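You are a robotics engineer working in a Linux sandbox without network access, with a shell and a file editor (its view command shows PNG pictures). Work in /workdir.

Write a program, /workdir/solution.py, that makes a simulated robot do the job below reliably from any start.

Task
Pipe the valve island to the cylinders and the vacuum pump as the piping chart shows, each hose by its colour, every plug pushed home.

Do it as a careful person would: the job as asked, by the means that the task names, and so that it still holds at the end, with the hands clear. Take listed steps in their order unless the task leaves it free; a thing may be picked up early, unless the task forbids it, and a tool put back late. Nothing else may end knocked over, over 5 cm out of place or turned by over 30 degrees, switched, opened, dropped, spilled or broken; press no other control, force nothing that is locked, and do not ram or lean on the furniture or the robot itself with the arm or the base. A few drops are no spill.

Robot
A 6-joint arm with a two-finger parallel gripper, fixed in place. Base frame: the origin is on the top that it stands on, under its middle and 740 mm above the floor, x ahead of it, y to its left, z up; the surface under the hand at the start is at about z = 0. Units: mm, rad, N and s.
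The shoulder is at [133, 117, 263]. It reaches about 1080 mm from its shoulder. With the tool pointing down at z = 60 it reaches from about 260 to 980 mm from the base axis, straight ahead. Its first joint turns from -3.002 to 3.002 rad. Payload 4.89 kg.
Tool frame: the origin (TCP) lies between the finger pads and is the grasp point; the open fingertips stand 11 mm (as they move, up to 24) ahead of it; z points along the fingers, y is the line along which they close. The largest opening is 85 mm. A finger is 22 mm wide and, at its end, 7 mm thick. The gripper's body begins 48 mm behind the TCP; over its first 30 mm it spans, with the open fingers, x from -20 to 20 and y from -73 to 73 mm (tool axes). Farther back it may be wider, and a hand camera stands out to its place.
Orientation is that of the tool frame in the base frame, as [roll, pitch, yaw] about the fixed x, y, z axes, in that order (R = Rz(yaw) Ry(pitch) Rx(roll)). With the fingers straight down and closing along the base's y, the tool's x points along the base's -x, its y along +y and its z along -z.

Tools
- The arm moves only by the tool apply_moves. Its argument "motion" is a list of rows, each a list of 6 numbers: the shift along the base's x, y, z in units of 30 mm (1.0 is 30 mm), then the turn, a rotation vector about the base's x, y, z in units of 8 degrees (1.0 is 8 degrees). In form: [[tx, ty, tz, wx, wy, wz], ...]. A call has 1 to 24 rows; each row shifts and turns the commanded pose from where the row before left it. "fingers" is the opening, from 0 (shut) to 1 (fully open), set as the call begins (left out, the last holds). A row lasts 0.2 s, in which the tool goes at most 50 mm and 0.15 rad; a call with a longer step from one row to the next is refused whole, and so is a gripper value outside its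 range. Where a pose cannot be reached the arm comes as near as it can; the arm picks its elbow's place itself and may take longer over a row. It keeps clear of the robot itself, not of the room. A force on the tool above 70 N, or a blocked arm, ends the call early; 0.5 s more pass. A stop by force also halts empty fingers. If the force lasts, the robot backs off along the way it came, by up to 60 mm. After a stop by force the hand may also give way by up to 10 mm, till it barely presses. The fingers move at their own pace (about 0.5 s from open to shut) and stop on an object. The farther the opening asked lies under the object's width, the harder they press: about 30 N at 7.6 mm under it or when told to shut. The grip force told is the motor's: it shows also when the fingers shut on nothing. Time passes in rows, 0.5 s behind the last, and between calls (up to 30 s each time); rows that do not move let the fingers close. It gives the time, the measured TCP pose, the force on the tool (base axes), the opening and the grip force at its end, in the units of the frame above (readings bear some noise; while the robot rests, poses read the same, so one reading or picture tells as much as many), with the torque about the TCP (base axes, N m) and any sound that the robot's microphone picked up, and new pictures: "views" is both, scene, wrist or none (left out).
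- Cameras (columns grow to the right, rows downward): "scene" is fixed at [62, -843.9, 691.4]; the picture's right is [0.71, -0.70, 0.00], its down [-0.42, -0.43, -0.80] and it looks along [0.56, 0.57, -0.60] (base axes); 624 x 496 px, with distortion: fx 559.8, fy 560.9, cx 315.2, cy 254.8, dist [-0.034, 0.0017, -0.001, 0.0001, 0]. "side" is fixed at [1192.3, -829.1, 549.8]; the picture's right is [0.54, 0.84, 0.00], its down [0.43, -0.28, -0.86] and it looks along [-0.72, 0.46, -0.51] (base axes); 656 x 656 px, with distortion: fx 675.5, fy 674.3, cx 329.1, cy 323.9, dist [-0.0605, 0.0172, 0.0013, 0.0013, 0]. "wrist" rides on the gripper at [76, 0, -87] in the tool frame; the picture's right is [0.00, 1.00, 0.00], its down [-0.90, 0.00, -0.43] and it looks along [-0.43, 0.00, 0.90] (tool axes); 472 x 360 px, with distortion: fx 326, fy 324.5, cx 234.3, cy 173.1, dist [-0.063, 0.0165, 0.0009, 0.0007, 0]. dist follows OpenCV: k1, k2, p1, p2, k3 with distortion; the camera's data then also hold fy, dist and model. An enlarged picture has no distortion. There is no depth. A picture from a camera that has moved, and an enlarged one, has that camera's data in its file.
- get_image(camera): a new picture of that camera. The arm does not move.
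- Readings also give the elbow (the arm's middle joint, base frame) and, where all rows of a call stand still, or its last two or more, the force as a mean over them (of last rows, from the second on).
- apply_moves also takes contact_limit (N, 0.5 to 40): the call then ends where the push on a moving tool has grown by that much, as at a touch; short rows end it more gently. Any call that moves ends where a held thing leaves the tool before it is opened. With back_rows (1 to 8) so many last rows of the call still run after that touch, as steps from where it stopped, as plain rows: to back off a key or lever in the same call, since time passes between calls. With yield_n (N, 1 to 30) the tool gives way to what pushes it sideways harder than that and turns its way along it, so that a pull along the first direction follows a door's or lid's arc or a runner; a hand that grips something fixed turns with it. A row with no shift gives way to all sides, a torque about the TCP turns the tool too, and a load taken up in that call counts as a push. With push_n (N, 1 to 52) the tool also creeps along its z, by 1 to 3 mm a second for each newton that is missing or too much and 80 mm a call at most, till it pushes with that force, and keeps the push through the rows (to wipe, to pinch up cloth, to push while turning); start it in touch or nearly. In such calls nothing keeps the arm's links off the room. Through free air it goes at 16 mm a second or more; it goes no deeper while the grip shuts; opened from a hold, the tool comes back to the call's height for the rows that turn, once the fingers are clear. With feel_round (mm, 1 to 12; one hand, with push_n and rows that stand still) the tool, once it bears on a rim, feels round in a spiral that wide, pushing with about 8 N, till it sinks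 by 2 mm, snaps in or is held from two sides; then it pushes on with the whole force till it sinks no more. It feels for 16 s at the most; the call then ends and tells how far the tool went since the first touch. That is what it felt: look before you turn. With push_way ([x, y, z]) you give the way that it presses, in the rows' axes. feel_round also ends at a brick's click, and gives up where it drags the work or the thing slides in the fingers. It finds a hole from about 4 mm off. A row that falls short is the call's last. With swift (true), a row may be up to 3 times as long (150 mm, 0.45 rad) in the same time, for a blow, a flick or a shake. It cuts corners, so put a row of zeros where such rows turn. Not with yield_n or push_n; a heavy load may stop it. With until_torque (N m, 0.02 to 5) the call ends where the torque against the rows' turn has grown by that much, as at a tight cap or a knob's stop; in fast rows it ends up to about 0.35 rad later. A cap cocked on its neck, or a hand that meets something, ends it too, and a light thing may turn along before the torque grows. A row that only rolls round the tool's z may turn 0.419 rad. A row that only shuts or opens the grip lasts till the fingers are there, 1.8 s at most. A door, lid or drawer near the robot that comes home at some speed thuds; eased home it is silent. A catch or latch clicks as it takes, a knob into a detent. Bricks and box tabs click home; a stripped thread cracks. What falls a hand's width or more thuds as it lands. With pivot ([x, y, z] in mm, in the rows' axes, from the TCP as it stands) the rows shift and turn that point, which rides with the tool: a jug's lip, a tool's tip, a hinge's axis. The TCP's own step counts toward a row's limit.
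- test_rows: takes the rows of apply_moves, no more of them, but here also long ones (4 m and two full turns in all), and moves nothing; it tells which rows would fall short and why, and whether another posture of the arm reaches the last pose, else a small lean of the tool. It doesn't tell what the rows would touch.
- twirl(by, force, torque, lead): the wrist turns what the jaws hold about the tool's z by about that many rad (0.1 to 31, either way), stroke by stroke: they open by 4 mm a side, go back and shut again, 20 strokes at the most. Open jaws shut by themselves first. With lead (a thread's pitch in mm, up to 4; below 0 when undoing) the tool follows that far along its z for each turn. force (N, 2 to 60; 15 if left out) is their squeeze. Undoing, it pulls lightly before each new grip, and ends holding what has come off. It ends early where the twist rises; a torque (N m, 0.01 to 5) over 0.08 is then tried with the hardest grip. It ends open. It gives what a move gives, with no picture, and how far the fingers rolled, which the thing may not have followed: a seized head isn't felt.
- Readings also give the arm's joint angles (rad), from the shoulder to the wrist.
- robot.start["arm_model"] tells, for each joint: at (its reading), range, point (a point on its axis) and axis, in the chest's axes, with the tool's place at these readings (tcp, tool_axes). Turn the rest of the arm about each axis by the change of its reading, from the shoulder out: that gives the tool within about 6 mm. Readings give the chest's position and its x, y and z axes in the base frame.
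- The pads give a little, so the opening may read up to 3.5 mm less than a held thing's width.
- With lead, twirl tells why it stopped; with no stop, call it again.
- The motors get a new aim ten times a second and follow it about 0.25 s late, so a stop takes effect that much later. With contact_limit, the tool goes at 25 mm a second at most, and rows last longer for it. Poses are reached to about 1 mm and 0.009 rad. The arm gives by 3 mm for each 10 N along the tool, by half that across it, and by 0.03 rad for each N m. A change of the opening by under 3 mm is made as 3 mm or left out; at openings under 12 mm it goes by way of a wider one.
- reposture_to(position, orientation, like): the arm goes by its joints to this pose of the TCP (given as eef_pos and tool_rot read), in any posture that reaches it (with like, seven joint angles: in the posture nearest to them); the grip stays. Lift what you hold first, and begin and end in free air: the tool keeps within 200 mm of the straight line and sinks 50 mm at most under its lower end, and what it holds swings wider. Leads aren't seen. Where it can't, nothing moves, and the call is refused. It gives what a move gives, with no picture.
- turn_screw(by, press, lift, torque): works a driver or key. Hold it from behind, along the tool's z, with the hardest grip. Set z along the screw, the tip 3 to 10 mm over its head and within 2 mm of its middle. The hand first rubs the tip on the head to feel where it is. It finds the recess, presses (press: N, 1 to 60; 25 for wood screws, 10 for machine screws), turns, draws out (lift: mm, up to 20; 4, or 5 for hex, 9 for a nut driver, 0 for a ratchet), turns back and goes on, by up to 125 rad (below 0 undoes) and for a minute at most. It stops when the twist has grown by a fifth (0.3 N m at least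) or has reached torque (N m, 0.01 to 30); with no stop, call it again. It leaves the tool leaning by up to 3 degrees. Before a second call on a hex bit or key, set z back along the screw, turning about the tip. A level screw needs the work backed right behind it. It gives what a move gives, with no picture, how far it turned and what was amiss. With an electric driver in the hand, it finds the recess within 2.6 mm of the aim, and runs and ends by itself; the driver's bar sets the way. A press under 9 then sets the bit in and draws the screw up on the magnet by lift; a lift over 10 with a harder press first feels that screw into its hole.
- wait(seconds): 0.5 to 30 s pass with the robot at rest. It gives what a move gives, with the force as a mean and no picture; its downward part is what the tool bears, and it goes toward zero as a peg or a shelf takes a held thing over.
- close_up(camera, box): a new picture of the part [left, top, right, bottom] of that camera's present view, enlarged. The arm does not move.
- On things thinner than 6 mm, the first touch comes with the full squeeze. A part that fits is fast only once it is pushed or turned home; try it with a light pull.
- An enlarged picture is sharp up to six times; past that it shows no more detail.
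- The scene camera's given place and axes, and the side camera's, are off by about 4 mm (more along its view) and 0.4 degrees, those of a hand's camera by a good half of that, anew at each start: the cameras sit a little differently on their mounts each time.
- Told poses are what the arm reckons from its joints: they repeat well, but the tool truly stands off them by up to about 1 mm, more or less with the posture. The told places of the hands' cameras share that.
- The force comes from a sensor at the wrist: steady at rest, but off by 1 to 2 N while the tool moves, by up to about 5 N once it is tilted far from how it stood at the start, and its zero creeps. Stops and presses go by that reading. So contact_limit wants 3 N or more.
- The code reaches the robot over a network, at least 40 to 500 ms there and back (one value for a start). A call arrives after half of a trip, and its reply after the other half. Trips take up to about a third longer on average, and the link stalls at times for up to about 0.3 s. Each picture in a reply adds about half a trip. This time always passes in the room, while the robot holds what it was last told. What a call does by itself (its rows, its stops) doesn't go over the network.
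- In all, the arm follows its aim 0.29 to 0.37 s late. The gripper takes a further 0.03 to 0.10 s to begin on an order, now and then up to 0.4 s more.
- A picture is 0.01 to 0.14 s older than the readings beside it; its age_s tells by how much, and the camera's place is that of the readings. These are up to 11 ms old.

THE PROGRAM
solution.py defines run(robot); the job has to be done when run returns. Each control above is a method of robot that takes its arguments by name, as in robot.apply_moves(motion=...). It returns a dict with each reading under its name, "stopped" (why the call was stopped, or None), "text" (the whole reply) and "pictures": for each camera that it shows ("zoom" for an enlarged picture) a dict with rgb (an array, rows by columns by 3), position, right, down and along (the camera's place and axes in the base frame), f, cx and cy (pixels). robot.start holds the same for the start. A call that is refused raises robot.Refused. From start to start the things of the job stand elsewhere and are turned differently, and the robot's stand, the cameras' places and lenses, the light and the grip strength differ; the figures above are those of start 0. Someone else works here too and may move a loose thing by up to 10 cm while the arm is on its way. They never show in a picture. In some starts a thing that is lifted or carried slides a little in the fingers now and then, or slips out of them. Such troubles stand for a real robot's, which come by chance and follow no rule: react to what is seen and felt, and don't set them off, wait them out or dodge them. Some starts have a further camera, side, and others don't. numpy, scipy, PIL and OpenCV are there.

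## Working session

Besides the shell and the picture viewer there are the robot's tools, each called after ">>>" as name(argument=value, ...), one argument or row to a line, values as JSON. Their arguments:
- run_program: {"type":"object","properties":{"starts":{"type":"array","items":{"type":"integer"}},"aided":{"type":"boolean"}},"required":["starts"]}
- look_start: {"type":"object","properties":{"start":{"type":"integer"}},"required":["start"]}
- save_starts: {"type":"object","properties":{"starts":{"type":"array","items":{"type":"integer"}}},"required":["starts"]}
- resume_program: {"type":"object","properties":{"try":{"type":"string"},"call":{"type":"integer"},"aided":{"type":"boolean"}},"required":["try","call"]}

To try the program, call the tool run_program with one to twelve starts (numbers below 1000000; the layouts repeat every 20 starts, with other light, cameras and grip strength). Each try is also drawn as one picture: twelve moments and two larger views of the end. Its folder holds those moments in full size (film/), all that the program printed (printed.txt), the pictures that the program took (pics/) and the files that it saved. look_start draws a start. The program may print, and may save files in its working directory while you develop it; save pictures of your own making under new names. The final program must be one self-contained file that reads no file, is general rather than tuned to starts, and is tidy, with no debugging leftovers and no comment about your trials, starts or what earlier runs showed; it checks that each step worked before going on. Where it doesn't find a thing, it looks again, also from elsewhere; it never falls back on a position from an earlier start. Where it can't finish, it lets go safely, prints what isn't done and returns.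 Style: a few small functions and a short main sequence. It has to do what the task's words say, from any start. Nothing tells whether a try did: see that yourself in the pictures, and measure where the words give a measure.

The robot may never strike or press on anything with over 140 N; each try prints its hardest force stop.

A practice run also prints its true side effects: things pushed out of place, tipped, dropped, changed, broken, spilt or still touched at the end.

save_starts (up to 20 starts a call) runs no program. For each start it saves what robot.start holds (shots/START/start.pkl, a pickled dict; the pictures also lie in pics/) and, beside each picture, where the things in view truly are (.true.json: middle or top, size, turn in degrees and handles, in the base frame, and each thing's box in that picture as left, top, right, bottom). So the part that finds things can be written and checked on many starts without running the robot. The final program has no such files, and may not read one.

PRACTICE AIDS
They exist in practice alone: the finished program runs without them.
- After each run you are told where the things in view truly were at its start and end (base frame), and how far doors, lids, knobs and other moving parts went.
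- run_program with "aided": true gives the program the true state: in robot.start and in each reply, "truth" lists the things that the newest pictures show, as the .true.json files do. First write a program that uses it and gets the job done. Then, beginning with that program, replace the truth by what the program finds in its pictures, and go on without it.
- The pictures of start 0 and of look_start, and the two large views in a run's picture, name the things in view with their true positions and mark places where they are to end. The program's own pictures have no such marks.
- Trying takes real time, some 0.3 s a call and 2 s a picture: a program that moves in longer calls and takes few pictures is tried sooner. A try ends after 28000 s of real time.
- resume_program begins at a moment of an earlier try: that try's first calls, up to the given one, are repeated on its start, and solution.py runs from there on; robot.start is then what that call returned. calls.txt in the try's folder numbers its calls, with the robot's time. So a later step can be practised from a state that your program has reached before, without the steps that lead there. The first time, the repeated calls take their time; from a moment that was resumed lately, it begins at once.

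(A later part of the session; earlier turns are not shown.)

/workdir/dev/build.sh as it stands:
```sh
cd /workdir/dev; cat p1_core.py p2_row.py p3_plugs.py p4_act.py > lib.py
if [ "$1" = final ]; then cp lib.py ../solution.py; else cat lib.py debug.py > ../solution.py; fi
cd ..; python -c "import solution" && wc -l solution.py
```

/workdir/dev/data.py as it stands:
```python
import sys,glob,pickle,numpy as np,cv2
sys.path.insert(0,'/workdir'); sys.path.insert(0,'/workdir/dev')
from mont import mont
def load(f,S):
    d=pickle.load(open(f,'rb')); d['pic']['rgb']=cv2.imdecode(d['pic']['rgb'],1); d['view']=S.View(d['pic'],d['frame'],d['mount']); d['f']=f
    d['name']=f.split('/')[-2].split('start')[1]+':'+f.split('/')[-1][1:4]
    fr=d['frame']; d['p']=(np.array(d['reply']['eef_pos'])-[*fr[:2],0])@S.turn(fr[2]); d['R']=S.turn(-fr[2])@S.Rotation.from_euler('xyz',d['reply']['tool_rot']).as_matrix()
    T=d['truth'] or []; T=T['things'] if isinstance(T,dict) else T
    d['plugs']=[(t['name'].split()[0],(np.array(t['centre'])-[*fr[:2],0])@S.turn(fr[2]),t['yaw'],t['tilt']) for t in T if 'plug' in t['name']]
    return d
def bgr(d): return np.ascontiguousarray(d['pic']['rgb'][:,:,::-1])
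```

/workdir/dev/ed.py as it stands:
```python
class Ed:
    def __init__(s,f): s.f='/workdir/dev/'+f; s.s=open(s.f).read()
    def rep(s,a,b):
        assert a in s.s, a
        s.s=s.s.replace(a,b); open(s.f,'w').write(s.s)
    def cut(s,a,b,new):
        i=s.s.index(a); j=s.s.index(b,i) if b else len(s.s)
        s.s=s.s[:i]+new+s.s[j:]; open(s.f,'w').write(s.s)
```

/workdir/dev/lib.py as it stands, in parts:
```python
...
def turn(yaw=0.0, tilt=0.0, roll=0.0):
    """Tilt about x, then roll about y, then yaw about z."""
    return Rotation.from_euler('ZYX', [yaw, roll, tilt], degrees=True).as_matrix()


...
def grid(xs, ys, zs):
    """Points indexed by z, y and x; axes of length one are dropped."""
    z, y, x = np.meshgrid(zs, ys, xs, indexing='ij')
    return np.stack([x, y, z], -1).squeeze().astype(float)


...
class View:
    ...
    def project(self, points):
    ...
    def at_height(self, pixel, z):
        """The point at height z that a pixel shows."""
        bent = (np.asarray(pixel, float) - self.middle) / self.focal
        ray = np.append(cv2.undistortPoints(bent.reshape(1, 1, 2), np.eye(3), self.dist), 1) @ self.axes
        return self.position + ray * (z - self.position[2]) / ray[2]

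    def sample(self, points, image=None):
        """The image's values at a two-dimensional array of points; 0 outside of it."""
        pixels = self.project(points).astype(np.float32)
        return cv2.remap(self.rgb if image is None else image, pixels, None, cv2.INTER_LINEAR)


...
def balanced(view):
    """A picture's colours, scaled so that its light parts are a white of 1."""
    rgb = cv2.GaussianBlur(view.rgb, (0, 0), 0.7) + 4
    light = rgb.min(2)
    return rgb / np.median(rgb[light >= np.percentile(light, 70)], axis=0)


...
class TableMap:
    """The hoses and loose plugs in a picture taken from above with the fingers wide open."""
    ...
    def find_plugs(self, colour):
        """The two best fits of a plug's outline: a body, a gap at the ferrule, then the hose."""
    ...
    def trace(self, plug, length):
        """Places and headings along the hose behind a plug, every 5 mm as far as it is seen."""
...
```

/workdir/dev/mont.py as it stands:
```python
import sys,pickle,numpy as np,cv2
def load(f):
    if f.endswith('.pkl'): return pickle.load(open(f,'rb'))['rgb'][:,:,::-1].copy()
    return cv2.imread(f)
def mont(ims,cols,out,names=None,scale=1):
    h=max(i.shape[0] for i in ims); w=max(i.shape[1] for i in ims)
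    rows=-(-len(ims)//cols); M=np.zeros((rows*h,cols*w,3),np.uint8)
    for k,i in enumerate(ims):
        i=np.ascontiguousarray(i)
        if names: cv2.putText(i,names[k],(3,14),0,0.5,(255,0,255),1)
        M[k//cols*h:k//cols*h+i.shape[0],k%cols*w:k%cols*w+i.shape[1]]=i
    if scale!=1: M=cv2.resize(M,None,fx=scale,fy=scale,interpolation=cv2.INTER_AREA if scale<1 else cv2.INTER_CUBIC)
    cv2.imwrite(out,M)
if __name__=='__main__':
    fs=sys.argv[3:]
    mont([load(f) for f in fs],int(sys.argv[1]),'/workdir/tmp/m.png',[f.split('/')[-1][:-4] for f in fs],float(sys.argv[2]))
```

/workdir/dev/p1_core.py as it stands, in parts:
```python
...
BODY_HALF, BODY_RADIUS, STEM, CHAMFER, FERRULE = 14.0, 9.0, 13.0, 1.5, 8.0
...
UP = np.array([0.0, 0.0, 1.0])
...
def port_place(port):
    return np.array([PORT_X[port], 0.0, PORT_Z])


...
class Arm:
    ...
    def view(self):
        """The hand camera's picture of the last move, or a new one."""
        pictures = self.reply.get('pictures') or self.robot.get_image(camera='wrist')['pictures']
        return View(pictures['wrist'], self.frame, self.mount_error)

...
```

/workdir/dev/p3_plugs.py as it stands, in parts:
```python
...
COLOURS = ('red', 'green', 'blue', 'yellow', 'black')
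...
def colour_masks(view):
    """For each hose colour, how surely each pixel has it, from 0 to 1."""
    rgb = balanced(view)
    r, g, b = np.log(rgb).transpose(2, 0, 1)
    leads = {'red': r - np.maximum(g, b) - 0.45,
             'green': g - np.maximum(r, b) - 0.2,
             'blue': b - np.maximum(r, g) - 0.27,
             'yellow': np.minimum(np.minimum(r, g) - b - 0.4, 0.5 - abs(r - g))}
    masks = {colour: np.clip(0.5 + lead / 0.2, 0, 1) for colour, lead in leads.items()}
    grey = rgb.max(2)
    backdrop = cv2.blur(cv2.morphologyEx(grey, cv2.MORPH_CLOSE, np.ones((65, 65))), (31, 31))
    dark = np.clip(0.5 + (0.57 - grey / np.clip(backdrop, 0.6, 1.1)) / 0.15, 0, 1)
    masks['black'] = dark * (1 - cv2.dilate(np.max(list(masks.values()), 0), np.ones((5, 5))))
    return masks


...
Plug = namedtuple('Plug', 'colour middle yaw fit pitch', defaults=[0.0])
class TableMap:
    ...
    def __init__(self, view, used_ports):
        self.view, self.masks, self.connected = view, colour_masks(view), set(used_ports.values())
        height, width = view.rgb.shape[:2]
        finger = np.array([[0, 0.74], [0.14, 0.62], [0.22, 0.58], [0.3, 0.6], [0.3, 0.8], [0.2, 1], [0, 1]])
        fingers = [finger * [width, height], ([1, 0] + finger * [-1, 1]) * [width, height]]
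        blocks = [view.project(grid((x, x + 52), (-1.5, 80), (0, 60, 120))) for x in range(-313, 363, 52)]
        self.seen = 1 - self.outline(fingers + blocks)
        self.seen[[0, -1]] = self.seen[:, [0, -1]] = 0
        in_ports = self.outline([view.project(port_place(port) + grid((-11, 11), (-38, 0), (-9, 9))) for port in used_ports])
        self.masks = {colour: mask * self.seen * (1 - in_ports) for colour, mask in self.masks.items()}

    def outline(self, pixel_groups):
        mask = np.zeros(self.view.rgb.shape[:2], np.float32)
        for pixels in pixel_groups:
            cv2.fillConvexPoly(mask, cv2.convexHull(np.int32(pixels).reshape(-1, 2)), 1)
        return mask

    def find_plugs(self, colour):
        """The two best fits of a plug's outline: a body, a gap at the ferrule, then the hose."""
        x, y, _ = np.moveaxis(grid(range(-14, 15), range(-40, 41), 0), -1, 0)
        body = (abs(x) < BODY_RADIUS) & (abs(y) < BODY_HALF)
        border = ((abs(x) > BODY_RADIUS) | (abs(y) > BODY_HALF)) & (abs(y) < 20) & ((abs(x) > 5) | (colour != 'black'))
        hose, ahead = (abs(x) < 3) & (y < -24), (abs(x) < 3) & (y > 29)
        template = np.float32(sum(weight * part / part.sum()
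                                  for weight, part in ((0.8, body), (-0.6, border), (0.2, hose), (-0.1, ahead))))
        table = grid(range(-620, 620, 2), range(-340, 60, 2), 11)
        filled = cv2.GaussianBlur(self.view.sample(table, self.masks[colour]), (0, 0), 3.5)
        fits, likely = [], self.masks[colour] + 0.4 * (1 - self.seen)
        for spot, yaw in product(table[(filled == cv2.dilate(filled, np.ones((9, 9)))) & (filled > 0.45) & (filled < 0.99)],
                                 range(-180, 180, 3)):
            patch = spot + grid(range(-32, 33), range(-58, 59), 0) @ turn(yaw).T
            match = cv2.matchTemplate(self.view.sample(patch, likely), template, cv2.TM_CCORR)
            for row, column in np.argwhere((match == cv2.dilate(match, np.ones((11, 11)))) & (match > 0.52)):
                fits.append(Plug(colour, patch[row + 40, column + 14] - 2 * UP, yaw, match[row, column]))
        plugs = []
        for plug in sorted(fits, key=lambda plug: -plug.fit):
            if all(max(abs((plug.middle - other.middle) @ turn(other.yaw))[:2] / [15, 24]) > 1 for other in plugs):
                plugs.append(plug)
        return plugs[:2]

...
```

View /workdir/tmp/m.png

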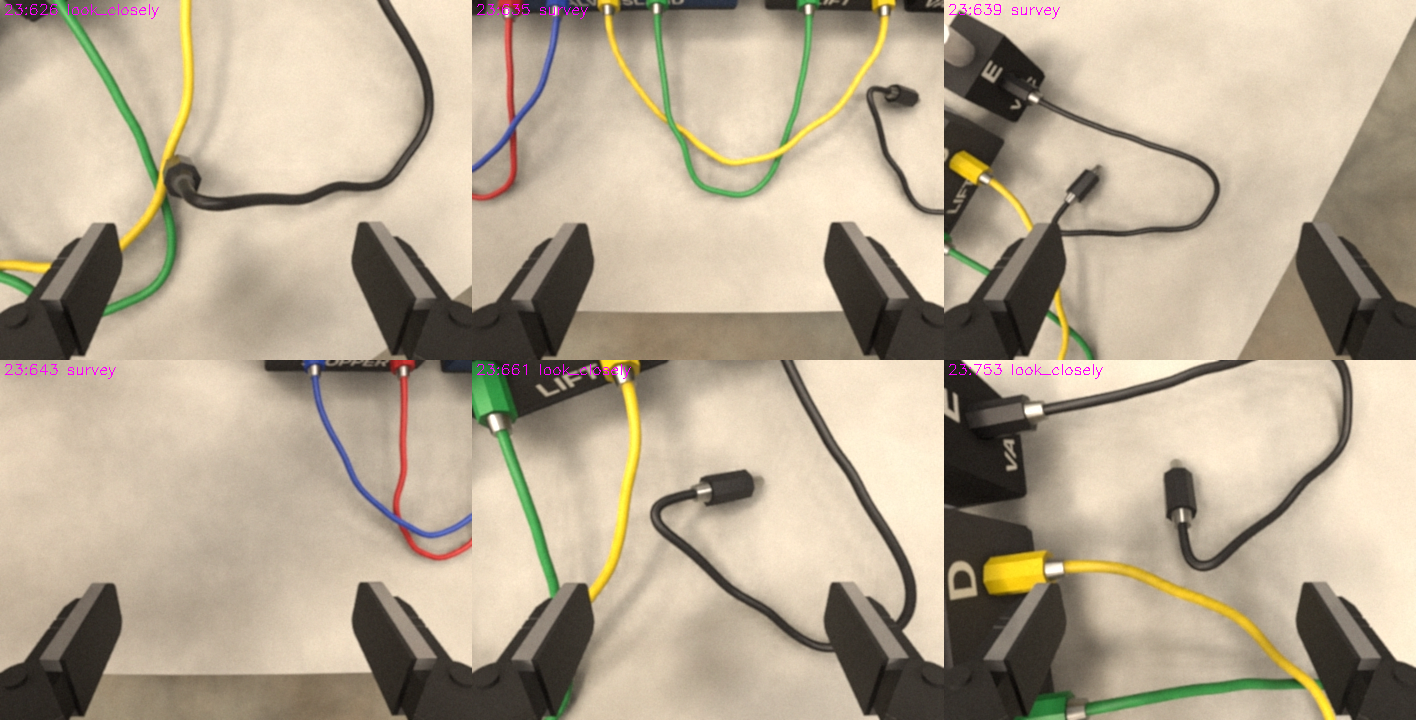

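```bash
cd /workdir/dev && cat > t_find.py <<'EOF'
# detection statistics over recorded survey / hover pictures: t_find.py [rebuild]
from data import *
import lib as S, time, os, hashlib
from multiprocessing import Pool
np.set_printoptions(precision=0,suppress=True)
def cases():
    out=[];seen=set()
    for f in sorted(glob.glob('/workdir/runs/0*/v*wrist.pkl')):
        if int(f.split('/')[-2][:3])<7: continue
        d=load(f,S)
        if d['who'][0] not in('survey','look_closely') or not d['truth']: continue
        for col in S.COLOURS:
            if list(d['used'].values()).count(col)==2: continue
            T=[(c,y,t) for k,c,y,t in d['plugs'] if k==col and c[2]<45]
            key=(f.split('/')[-2],col,tuple(np.round(d['p']/30)),tuple(tuple(np.round(c/15)) for c,_,_ in T))
            if key in seen or (not T and col!='black'): continue
            seen.add(key); out.append((f,col))
    return out
def one(case):
    cv2.setNumThreads(1)
    f,col=case; d=load(f,S); v=d['view']; m=S.TableMap(v,d['used']); res=[]
    T=[(c-S.turn(y)@[0,2.5,0],y,t) for k,c,y,t in d['plugs'] if k==col and c[2]<45]
    T=[(v.at_height(v.project(c),9),y,t) for c,y,t in T]
    P=m.find_plugs(col); hit=set()
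    for p in P:
        if np.linalg.norm((S.turn(d['frame'][2])@p.middle+d['frame'])[:2])<230 and col=='black': continue
        ok=[i for i,(c,y,t) in enumerate(T) if np.linalg.norm(c-p.middle)<9 and abs((p.yaw-y+180)%360-180)<25]; hit|=set(ok)
        res.append(('ok' if ok else 'false',f,col,p.middle,p.yaw,p.fit,len(m.trace(p,250)),d['who'][0]))
    for i,(c,y,t) in enumerate(T):
        if i not in hit and v.sample(c+S.grid((-10,0,10),(-35,0,15),0)@S.turn(y).T,m.seen).min()>.9: res.append(('miss',f,col,c,y,0,0,d['who'][0]))
    return res
if __name__=='__main__':
    if len(sys.argv)>1 or not os.path.exists('cases.pkl'): pickle.dump(cases(),open('cases.pkl','wb'))
    C=pickle.load(open('cases.pkl','rb')); t=time.time()
    R=sum(Pool(2).map(one,C,20),[]); pickle.dump(R,open('found.pkl','wb'))
    print(len(C),time.time()-t)
    ok=np.array([r[5] for r in R if r[0]=='ok']); print('ok',len(ok),[(th,int((ok<th).sum())) for th in(.6,.66,.7,.75,.8,.85)])
    fa=np.array([r[5:7] for r in R if r[0]=='false']); print('false',len(fa),[(th,int((fa[:,0]>th).sum()),int(((fa[:,0]>th)&(fa[:,1]>6)).sum())) for th in(.6,.66,.7,.75,.8,.85)])
    print('miss',sum(r[0]=='miss' for r in R))
EOF
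cat > v_find.py <<'EOF'
# v_find.py kind [skip] : pictures of the worst cases of t_find
from data import *
import lib as S
R=pickle.load(open('found.pkl','rb')); kind=sys.argv[1]; skip=int(sys.argv[2]) if len(sys.argv)>2 else 0
R=sorted([r for r in R if r[0]==kind],key=lambda r:r[5]*(1 if kind=='ok' else -1))[skip:skip+30]; ims=[];names=[]
for _,f,col,c,y,fit,n,who in R:
    d=load(f,S); im=cv2.copyMakeBorder(bgr(d),60,60,60,60,cv2.BORDER_CONSTANT); u,v=np.int32(np.clip(d['view'].project(c),0,[471,359]))
    im=cv2.resize(im[v:v+120,u:u+120],None,fx=2,fy=2)
    cv2.polylines(im,[np.int32(2*(d['view'].project(c+np.array([[-9,-14,0],[9,-14,0],[9,14,0],[0,27,0],[-9,14,0]])@S.turn(y).T)-[u-60,v-60]))],True,(255,0,255))
    ims.append(im); names.append('%s %s %.2f %d'%(d['name'],col[:3],fit,n))
mont(ims,6,'/workdir/tmp/m.png',names,1)
EOF
OMP_NUM_THREADS=1 OPENBLAS_NUM_THREADS=1 python t_find.py r && python v_find.py false
```

```text
1795 159.8891942501068
ok 1411 [(0.6, 8), (0.66, 32), (0.7, 55), (0.75, 87), (0.8, 166), (0.85, 278)]
false 168 [(0.6, 97, 50), (0.66, 45, 23), (0.7, 29, 15), (0.75, 16, 12), (0.8, 11, 9), (0.85, 9, 9)]
miss 41
```

View /workdir/tmp/m.png

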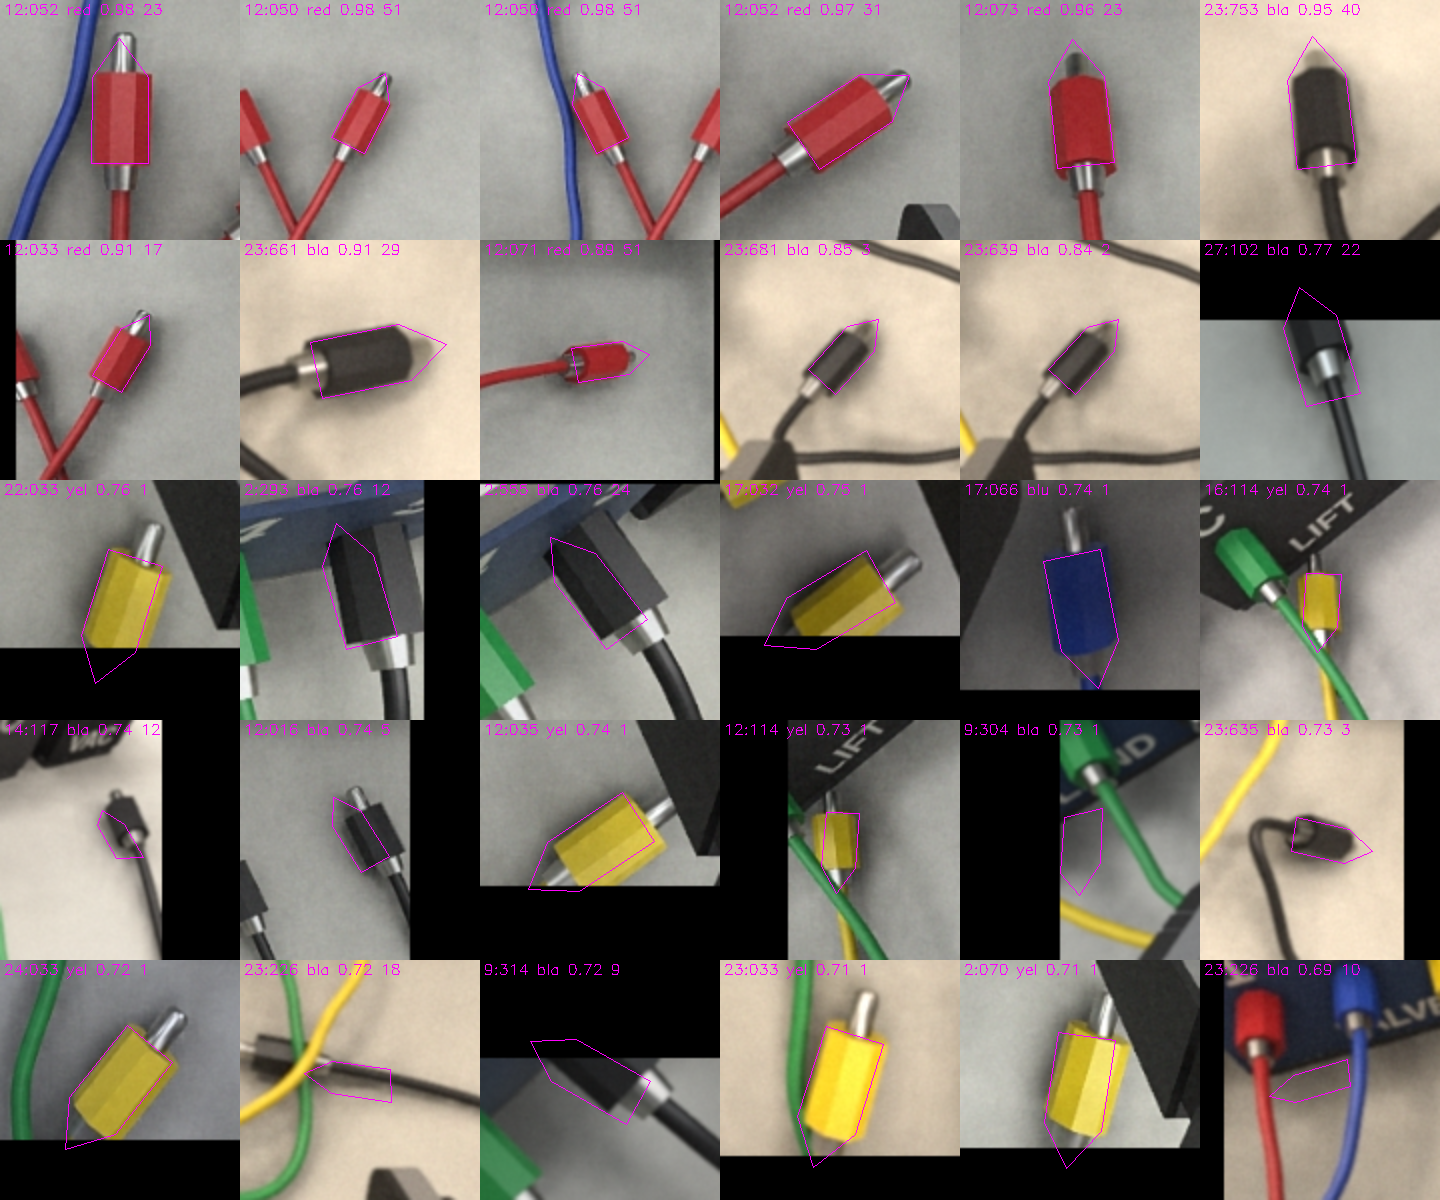

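```bash
cd /workdir/dev && python v_find.py miss
```

```text
(no output)
```

View /workdir/tmp/m.png

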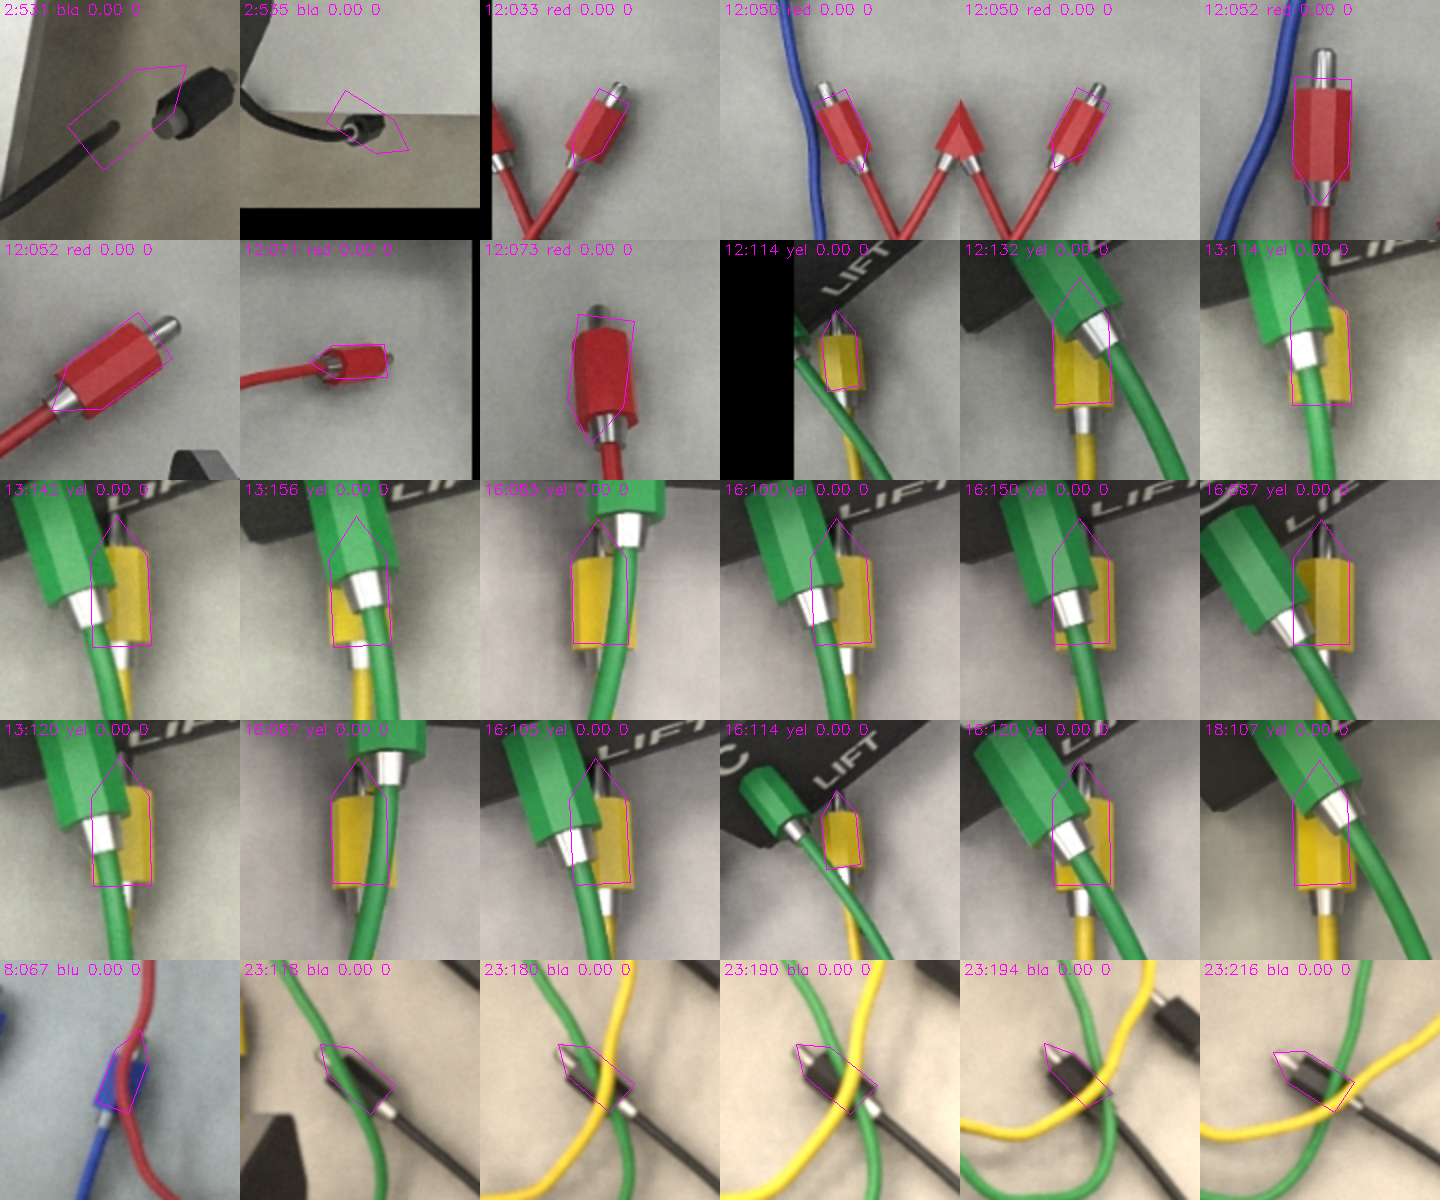

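```bash
cd /workdir/dev && cp p3_plugs.py /tmp/p3_old.py && cat > /tmp/e.py <<'EOF'
import sys; sys.path.insert(0,'/workdir/dev')
from ed import Ed
e=Ed('p3_plugs.py')
e.rep('''        self.seen = 1 - self.outline(fingers + blocks)
        self.seen[[0, -1]] = self.seen[:, [0, -1]] = 0
        in_ports = self.outline([view.project(port_place(port) + grid((-11, 11), (-38, 0), (-9, 9))) for port in used_ports])
        self.masks = {colour: mask * self.seen * (1 - in_ports) for colour, mask in self.masks.items()}
''','''        in_ports = [view.project(port_place(port) + grid((-r, r), (y, 0), (-0.8 * r, 0.8 * r)))
                    for port in used_ports for r, y in ((10.5, -30), (6, -38))]
        self.seen = 1 - self.outline(fingers + blocks + in_ports)
        self.masks = {colour: mask * self.seen for colour, mask in self.masks.items()}
''')
e.cut('    def find_plugs(self','        plugs = []\n','''    def shares(self, colour, point_arrays, kernels):
        """For each array of points, a colour's share under each kernel; places that are hidden count little."""
        others = np.max([self.masks[other] for other in COLOURS if other not in (colour, 'black')], 0)
        shown = self.seen * (1 - cv2.dilate(others, np.ones((5, 5) if colour == 'black' else (3, 3))))
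        evidence = np.dstack([(self.masks[colour] - 0.09) * shown, 0.75 * shown])
        for points in point_arrays:
            patch = self.view.sample(points, evidence) + np.float32([0.09, 0.25])
            yield [np.divide(*cv2.split(cv2.filter2D(patch, -1, np.float32(kernel)))) for kernel in kernels]

    def find_plugs(self, colour):
        """The two best fits of a plug's outline: a body, a gap at the ferrule, then the hose."""
        x, y, _ = np.moveaxis(grid(range(-14, 15), range(-40, 41), 0), -1, 0)
        body = (abs(x) < BODY_RADIUS) & (abs(y) < BODY_HALF)
        border = ((abs(x) > BODY_RADIUS) | (abs(y) > BODY_HALF)) & (abs(y) < 20) & ((abs(x) > 5) | (colour != 'black'))
        hose, ahead = (abs(x) < 3) & (y < -24), (abs(x) < 3) & (y > 29)
        table = grid(range(-620, 620, 2), range(-340, 60, 2), 11)
        [[filled]] = self.shares(colour, [table], [np.exp(-(x * x + y * y) / 25)])
        spots = table[(filled == cv2.dilate(filled, np.ones((9, 9)))) & (filled > 0.45) & (filled < 0.97)]
        patches = [(spot + grid(range(-32, 33), range(-58, 59), 0) @ turn(yaw).T, yaw) for spot in spots for yaw in range(-180, 180, 4)]
        fits = []
        for (patch, yaw), shares in zip(patches, self.shares(colour, [patch for patch, _ in patches], (body, border, hose, ahead))):
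            match = np.tensordot([0.8, -0.6, 0.2, -0.1], shares, 1)[40:-40, 14:-14]
            for row, column in np.argwhere((match == cv2.dilate(match, np.ones((11, 11)))) & (match > 0.52)):
                fits.append(Plug(colour, patch[row + 40, column + 14] - 2 * UP, yaw, match[row, column]))
''')
e=Ed('t_find.py')
e.rep("abs((p.yaw-y+180)%360-180)<25]","(abs((p.yaw-y+180)%360-180)<25 or p.fit>0.84 and abs((p.yaw-y)%360-180)<25)]")
EOF
python /tmp/e.py && sh build.sh && OMP_NUM_THREADS=1 OPENBLAS_NUM_THREADS=1 python t_find.py && python v_find.py false
```

```text
912 solution.py
Still running in the background as job /tmp/bash_jobs.1000/c278ec4226e3 (pid 3418).
```

```bash
cat /tmp/bash_jobs.1000/c278ec4226e3/stdout /tmp/bash_jobs.1000/c278ec4226e3/stderr
```

```text
912 solution.py
1795 893.696629524231
ok 1481 [(0.6, 9), (0.66, 23), (0.7, 49), (0.75, 94), (0.8, 197), (0.85, 331)]
false 454 [(0.6, 228, 140), (0.66, 87, 52), (0.7, 42, 23), (0.75, 7, 5), (0.8, 6, 4), (0.85, 4, 2)]
miss 17
```

View /workdir/tmp/m.png

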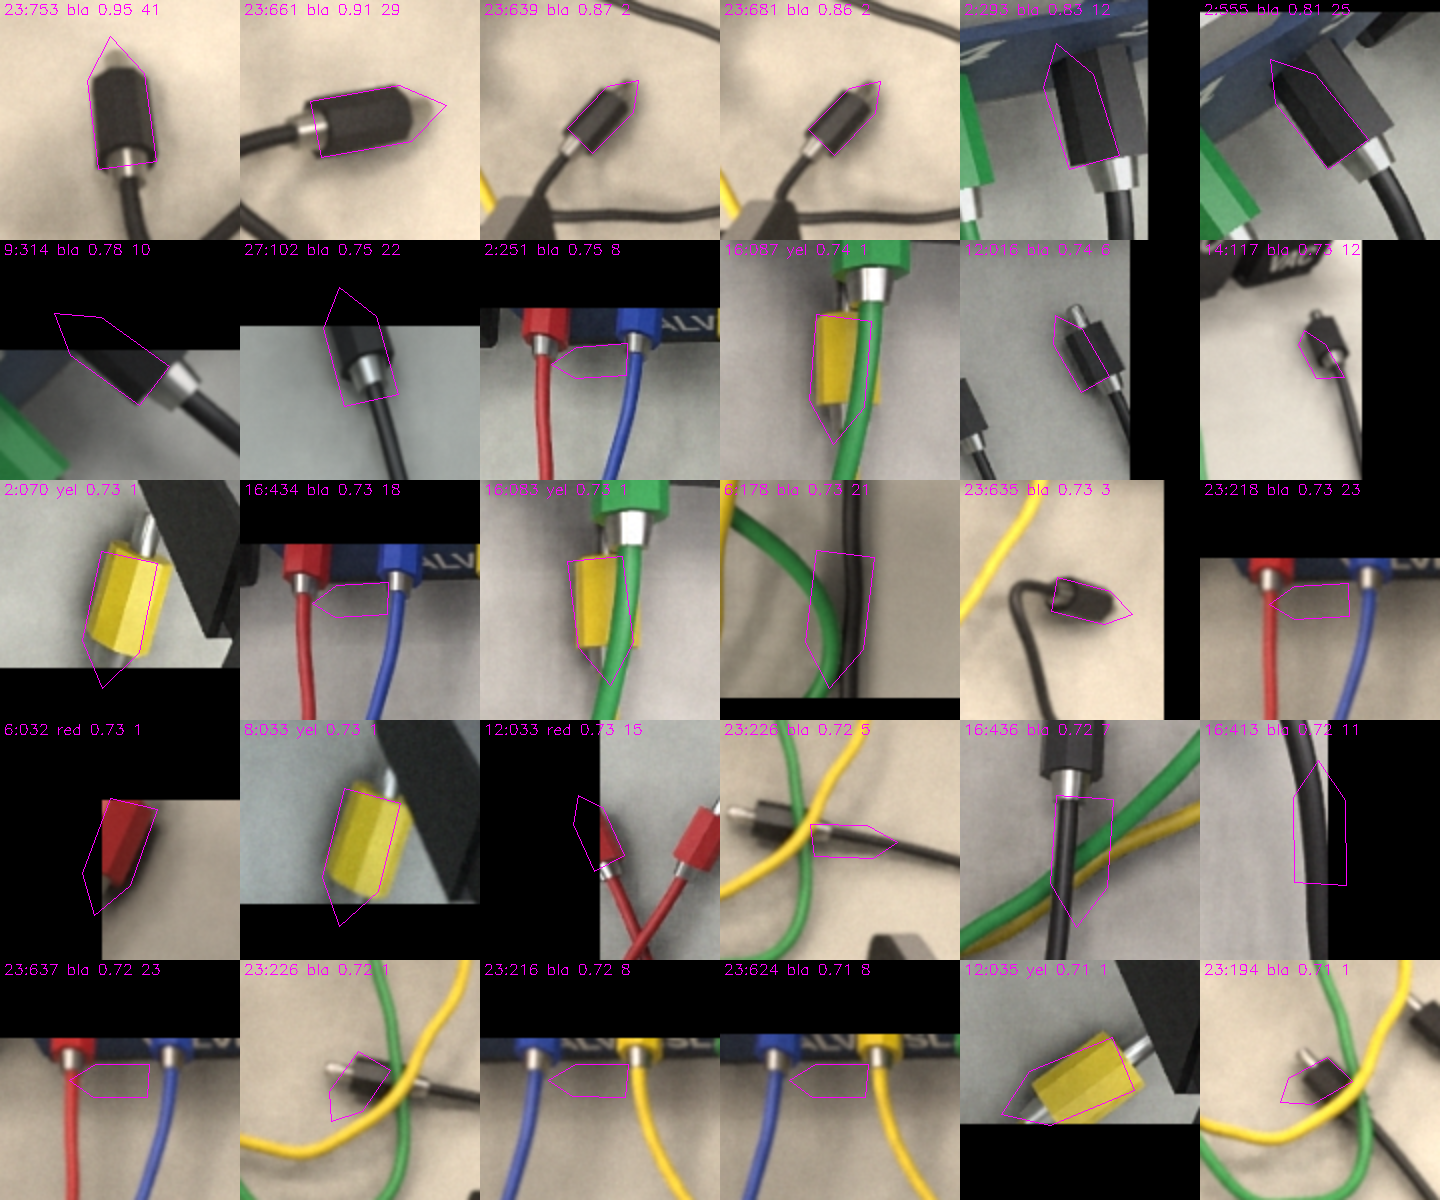

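```bash
cd /workdir/dev && cat > /tmp/b.py <<'EOF'
import sys; sys.path.insert(0,'/workdir/dev')
from data import *
import lib as S, random
R=pickle.load(open('found.pkl','rb'))
hard={(r[1],r[2]) for r in R if r[0]=='miss' or r[0]=='false' and r[5]>0.64 or r[0]=='ok' and r[5]<0.74}
random.seed(0); rest=random.sample(sorted({(r[1],r[2]) for r in R if r[0]=='ok' and r[2]=='black'}-hard),50)
pickle.dump(sorted(hard)+rest,open('cases.pkl','wb')); print(len(hard))
st={}
for r in R:
    if r[2]!='black' or r[0]=='miss' or (r[0]=='ok' and r[5]<0.78) or (r[0]=='false' and not .62<r[5]<.76): continue
    d=load(r[1],S); v=d['view']; rgb=S.balanced(v); grey=rgb.max(2)
    b0=cv2.blur(cv2.morphologyEx(grey,cv2.MORPH_CLOSE,np.ones((65,65))),(31,31))
    b1=cv2.blur(cv2.morphologyEx(cv2.morphologyEx(rgb.min(2),cv2.MORPH_OPEN,np.ones((11,11))),cv2.MORPH_CLOSE,np.ones((65,65))),(15,15))
    pts=r[3]+[0,0,2]+S.grid(range(-7,8),range(-12,13),0)@S.turn(r[4]).T
    st.setdefault(r[0],[]).append([np.percentile(v.sample(pts,grey/np.clip(b,lo,1.1)),q) for b,lo in((b0,.6),(b1,.5)) for q in(50,85)])
np.set_printoptions(precision=2)
for k,a in st.items(): print(k,len(a)); print(np.percentile(a,[1,5,25,50,75,95,99],axis=0).T)
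EOF
python /tmp/b.py
```

```text
186
ok 277
[[0.27 0.29 0.32 0.34 0.37 0.4  0.43]
 [0.32 0.33 0.37 0.41 0.46 0.51 0.54]
 [0.29 0.31 0.34 0.37 0.4  0.44 0.46]
 [0.33 0.35 0.39 0.44 0.5  0.56 0.6 ]]
false 105
[[0.   0.   0.42 0.47 0.5  0.68 0.72]
 [0.34 0.36 0.51 0.54 0.61 0.94 0.99]
 [0.   0.   0.5  0.78 0.86 0.95 0.97]
 [0.35 0.38 0.73 0.89 0.98 1.28 1.41]]
```

```bash
cd /workdir/dev && cat > /tmp/e.py <<'EOF'
import sys; sys.path.insert(0,'/workdir/dev')
from ed import Ed
e=Ed('p3_plugs.py')
e.cut('    grey = rgb.max(2)\n',"    masks['black']",'''    backdrop = cv2.morphologyEx(rgb.min(2), cv2.MORPH_OPEN, np.ones((11, 11)))
    backdrop = cv2.blur(cv2.morphologyEx(backdrop, cv2.MORPH_CLOSE, np.ones((65, 65))), (15, 15))
    dark = np.clip(0.5 + (0.6 - rgb.max(2) / np.clip(backdrop, 0.53, 1.1)) / 0.15, 0, 1)
''')
e.cut('    def shares(self','        plugs = []\n','''    def outline_fits(self, colour):
        """The fits of a plug's outline (a body, a gap at the ferrule, then the hose); hidden parts count little."""
        others = np.max([self.masks[other] for other in COLOURS if other not in (colour, 'black')], 0)
        shown = self.seen * (1 - cv2.dilate(others, np.ones((5, 5) if colour == 'black' else (3, 3))))
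        evidence = np.dstack([(self.masks[colour] - 0.09) * shown, 0.75 * shown])

        def shares(points, *parts):
            patch = self.view.sample(points, evidence) + np.float32([0.09, 0.25])
            return np.dstack([np.divide(*cv2.split(cv2.filter2D(patch, -1, np.float32(part)))) for part in parts])

        x, y, _ = np.moveaxis(grid(range(-14, 15), range(-40, 41), 0), -1, 0)
        body = (abs(x) < BODY_RADIUS) & (abs(y) < BODY_HALF)
        border = ((abs(x) > BODY_RADIUS) | (abs(y) > BODY_HALF)) & (abs(y) < 20) & ((abs(x) > 5) | (colour != 'black'))
        hose, ahead = (abs(x) < 3) & (y < -24), (abs(x) < 3) & (y > 29)
        table = grid(range(-620, 620, 2), range(-340, 60, 2), 11)
        filled = shares(table, np.exp(-(x * x + y * y) / 25))[..., 0]
        spots = table[(filled == cv2.dilate(filled, np.ones((9, 9)))) & (filled > 0.45) & (filled < 0.97)]
        for spot, yaw in product(spots, range(-180, 180, 4)):
            patch = spot + grid(range(-32, 33), range(-58, 59), 0) @ turn(yaw).T
            match = shares(patch, body, border, hose, ahead)[40:-40, 14:-14] @ [0.8, -0.6, 0.15, -0.2]
            for row, column in np.argwhere((match == cv2.dilate(match, np.ones((11, 11)))) & (match > 0.5)):
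                yield Plug(colour, patch[row + 40, column + 14] - 2 * UP, yaw, match[row, column])

    def find_plugs(self, colour):
        """The two likeliest plugs of a colour, by their outline and the length of hose that shows behind them."""
        fits = []
        for plug in self.outline_fits(colour):
            hose = self.view.sample([[place for place, _ in self.trace(plug, 70)]], self.masks[colour])
            fits.append(plug._replace(fit=plug.fit + 0.15 * min(hose.sum() / 6, 1) - 0.1))
''')
e.rep("            if all(max(abs((plug.middle - other.middle)","            if plug.fit > 0.55 and all(max(abs((plug.middle - other.middle)")
e=Ed('t_find.py')
e.rep("np.linalg.norm(c-p.middle)<9 and (abs((p.yaw-y+180)%360-180)<25 or p.fit>0.84 and abs((p.yaw-y)%360-180)<25)]","np.linalg.norm(c-p.middle)<9 and (abs((p.yaw-y+180)%360-180)<25 or p.fit>0.84)]")
EOF
python /tmp/e.py && sh build.sh && OMP_NUM_THREADS=1 OPENBLAS_NUM_THREADS=1 python t_find.py && python v_find.py false
```

```text
917 solution.py
236 163.6640501022339
ok 218 [(0.6, 25), (0.66, 47), (0.7, 55), (0.75, 70), (0.8, 84), (0.85, 112)]
false 98 [(0.6, 70, 54), (0.66, 27, 24), (0.7, 13, 10), (0.75, 4, 2), (0.8, 2, 2), (0.85, 0, 0)]
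miss 13
```

View /workdir/tmp/m.png

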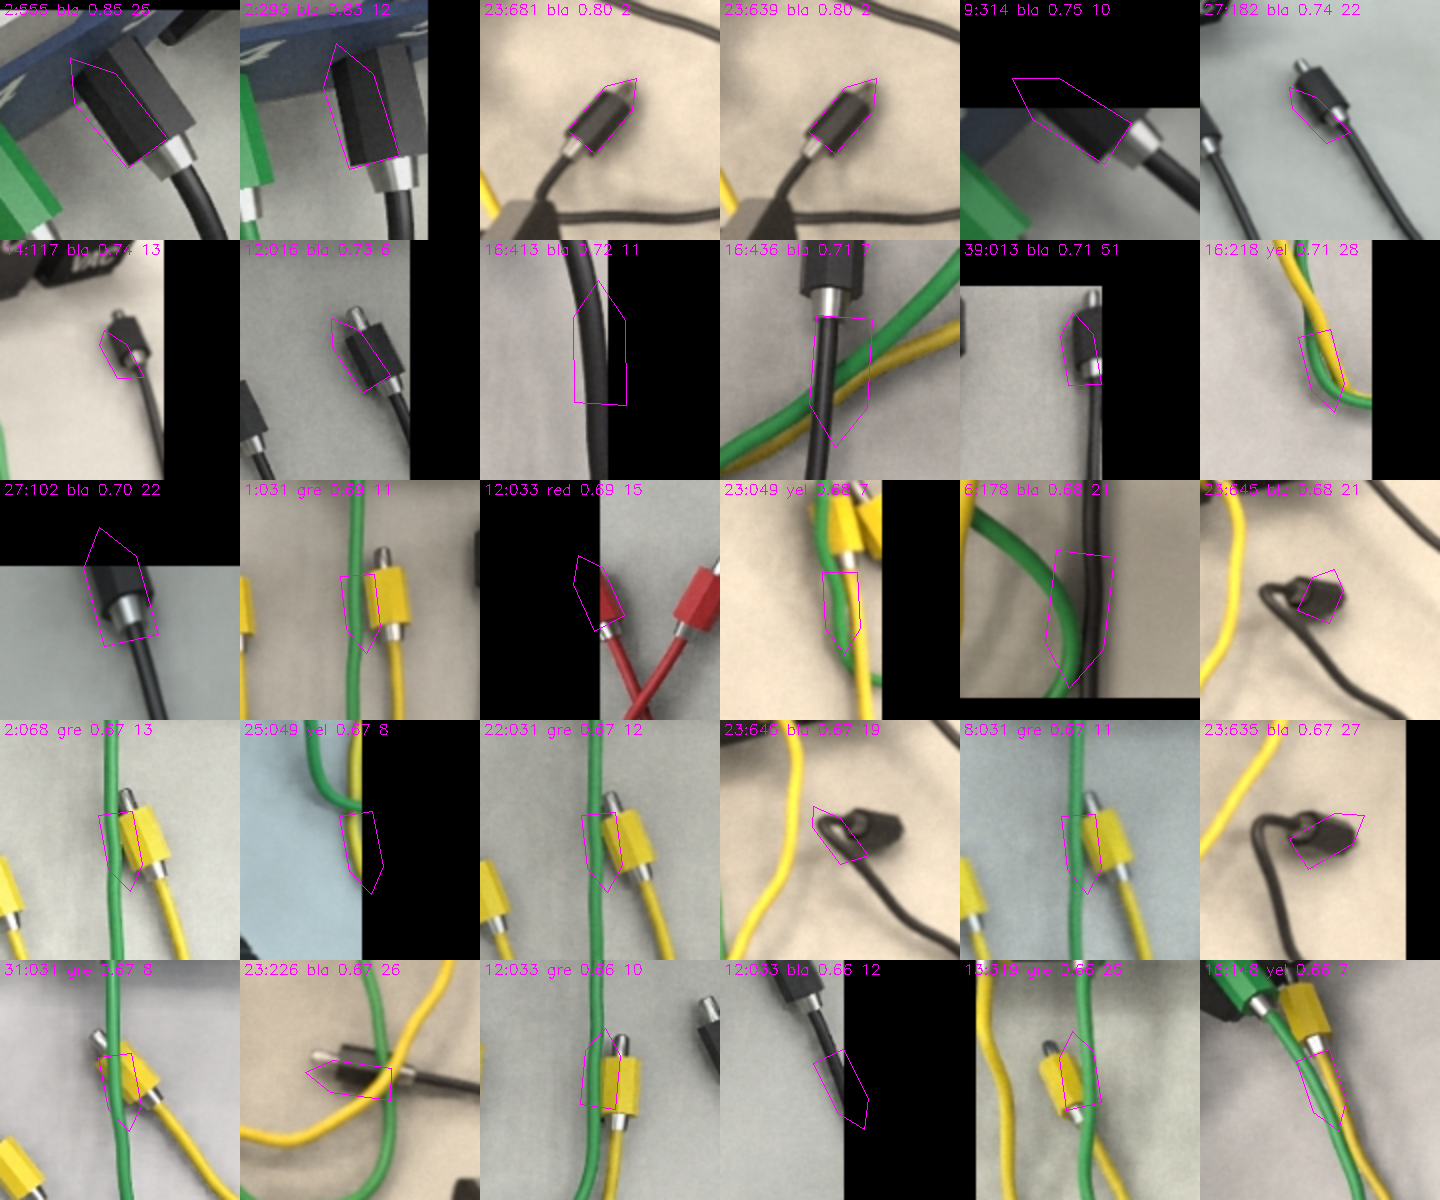

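```bash
cd /workdir/dev && cat > /tmp/e.py <<'EOF'
import sys; sys.path.insert(0,'/workdir/dev')
from ed import Ed
e=Ed('p3_plugs.py')
e.cut('    def find_plugs(self','        plugs = []\n','''    def find_plugs(self, colour):
        """The two likeliest plugs of a colour: outlines with hose behind them and none ahead."""
        def hose_at(plug, swing):
            places = [place for place, _ in self.trace(plug._replace(yaw=plug.yaw + swing), 70)]
            return min(self.view.sample([places], self.masks[colour]).sum() / 6, 1)

        fits = [plug._replace(fit=plug.fit + 0.15 * hose_at(plug, 0) - 0.1 * hose_at(plug, 180) - 0.1)
                for plug in self.outline_fits(colour)]
''')
EOF
python /tmp/e.py && sh build.sh && OMP_NUM_THREADS=1 OPENBLAS_NUM_THREADS=1 python t_find.py && python - <<'EOF'
import pickle
R=pickle.load(open('found.pkl','rb'))
for k in('miss','false'):
    print(k,' '.join('%s:%s:%s%.2f'%(r[1].split('start')[1].split('/')[0],r[1].split('/v')[-1][:3],r[2][:3],r[5]) for r in R if r[0]==k and (k=='miss' or r[5]>.62)))
print(' '.join('%s:%.2f'%(r[1].split('/v')[-1][:3],r[5]) for r in R if r[0]=='ok' and 'start23' in r[1] and r[2]=='black'))
EOF
python v_find.py ok
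```

```text
919 solution.py
236 174.30147242546082
ok 219 [(0.6, 25), (0.66, 48), (0.7, 55), (0.75, 71), (0.8, 86), (0.85, 115)]
false 94 [(0.6, 62, 48), (0.66, 20, 17), (0.7, 10, 7), (0.75, 4, 2), (0.8, 2, 2), (0.85, 0, 0)]
miss 13
miss 2:531:bla0.00 2:535:bla0.00 0:013:bla0.00 0:175:bla0.00 0:175:bla0.00 23:180:bla0.00 23:194:bla0.00 23:226:bla0.00 23:635:bla0.00 23:639:bla0.00 23:645:bla0.00 23:681:bla0.00 27:182:bla0.00
false 2:030:yel0.65 2:068:gre0.67 2:293:bla0.83 2:367:bla0.62 2:541:bla0.63 2:555:bla0.85 9:188:bla0.63 9:314:bla0.75 0:030:gre0.65 12:016:bla0.73 12:033:bla0.66 12:033:red0.69 13:156:yel0.62 13:192:yel0.63 13:198:yel0.64 15:033:bla0.64 16:148:yel0.62 16:218:yel0.71 16:402:bla0.62 16:413:bla0.65 16:436:bla0.69 6:030:gre0.65 6:047:yel0.62 6:178:bla0.68 1:031:gre0.65 13:031:gre0.63 14:117:bla0.74 8:031:gre0.64 8:067:yel0.65 22:031:gre0.65 22:067:yel0.64 23:049:yel0.68 23:182:bla0.63 23:194:bla0.65 23:226:bla0.67 23:635:bla0.67 23:639:bla0.80 23:645:bla0.68 23:645:bla0.67 23:681:bla0.80 24:031:gre0.65 24:179:bla0.63 25:049:yel0.67 25:049:yel0.63 27:102:bla0.70 27:102:bla0.63 27:182:bla0.74 39:124:bla0.65
120:0.71 122:0.82 124:0.69 124:0.60 180:0.95 182:0.71 190:0.81 190:0.71 200:0.97 216:0.77 218:0.73 230:0.83 624:0.81 661:0.92 753:0.95 626:0.76 192:0.88 118:0.96 118:0.74
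```

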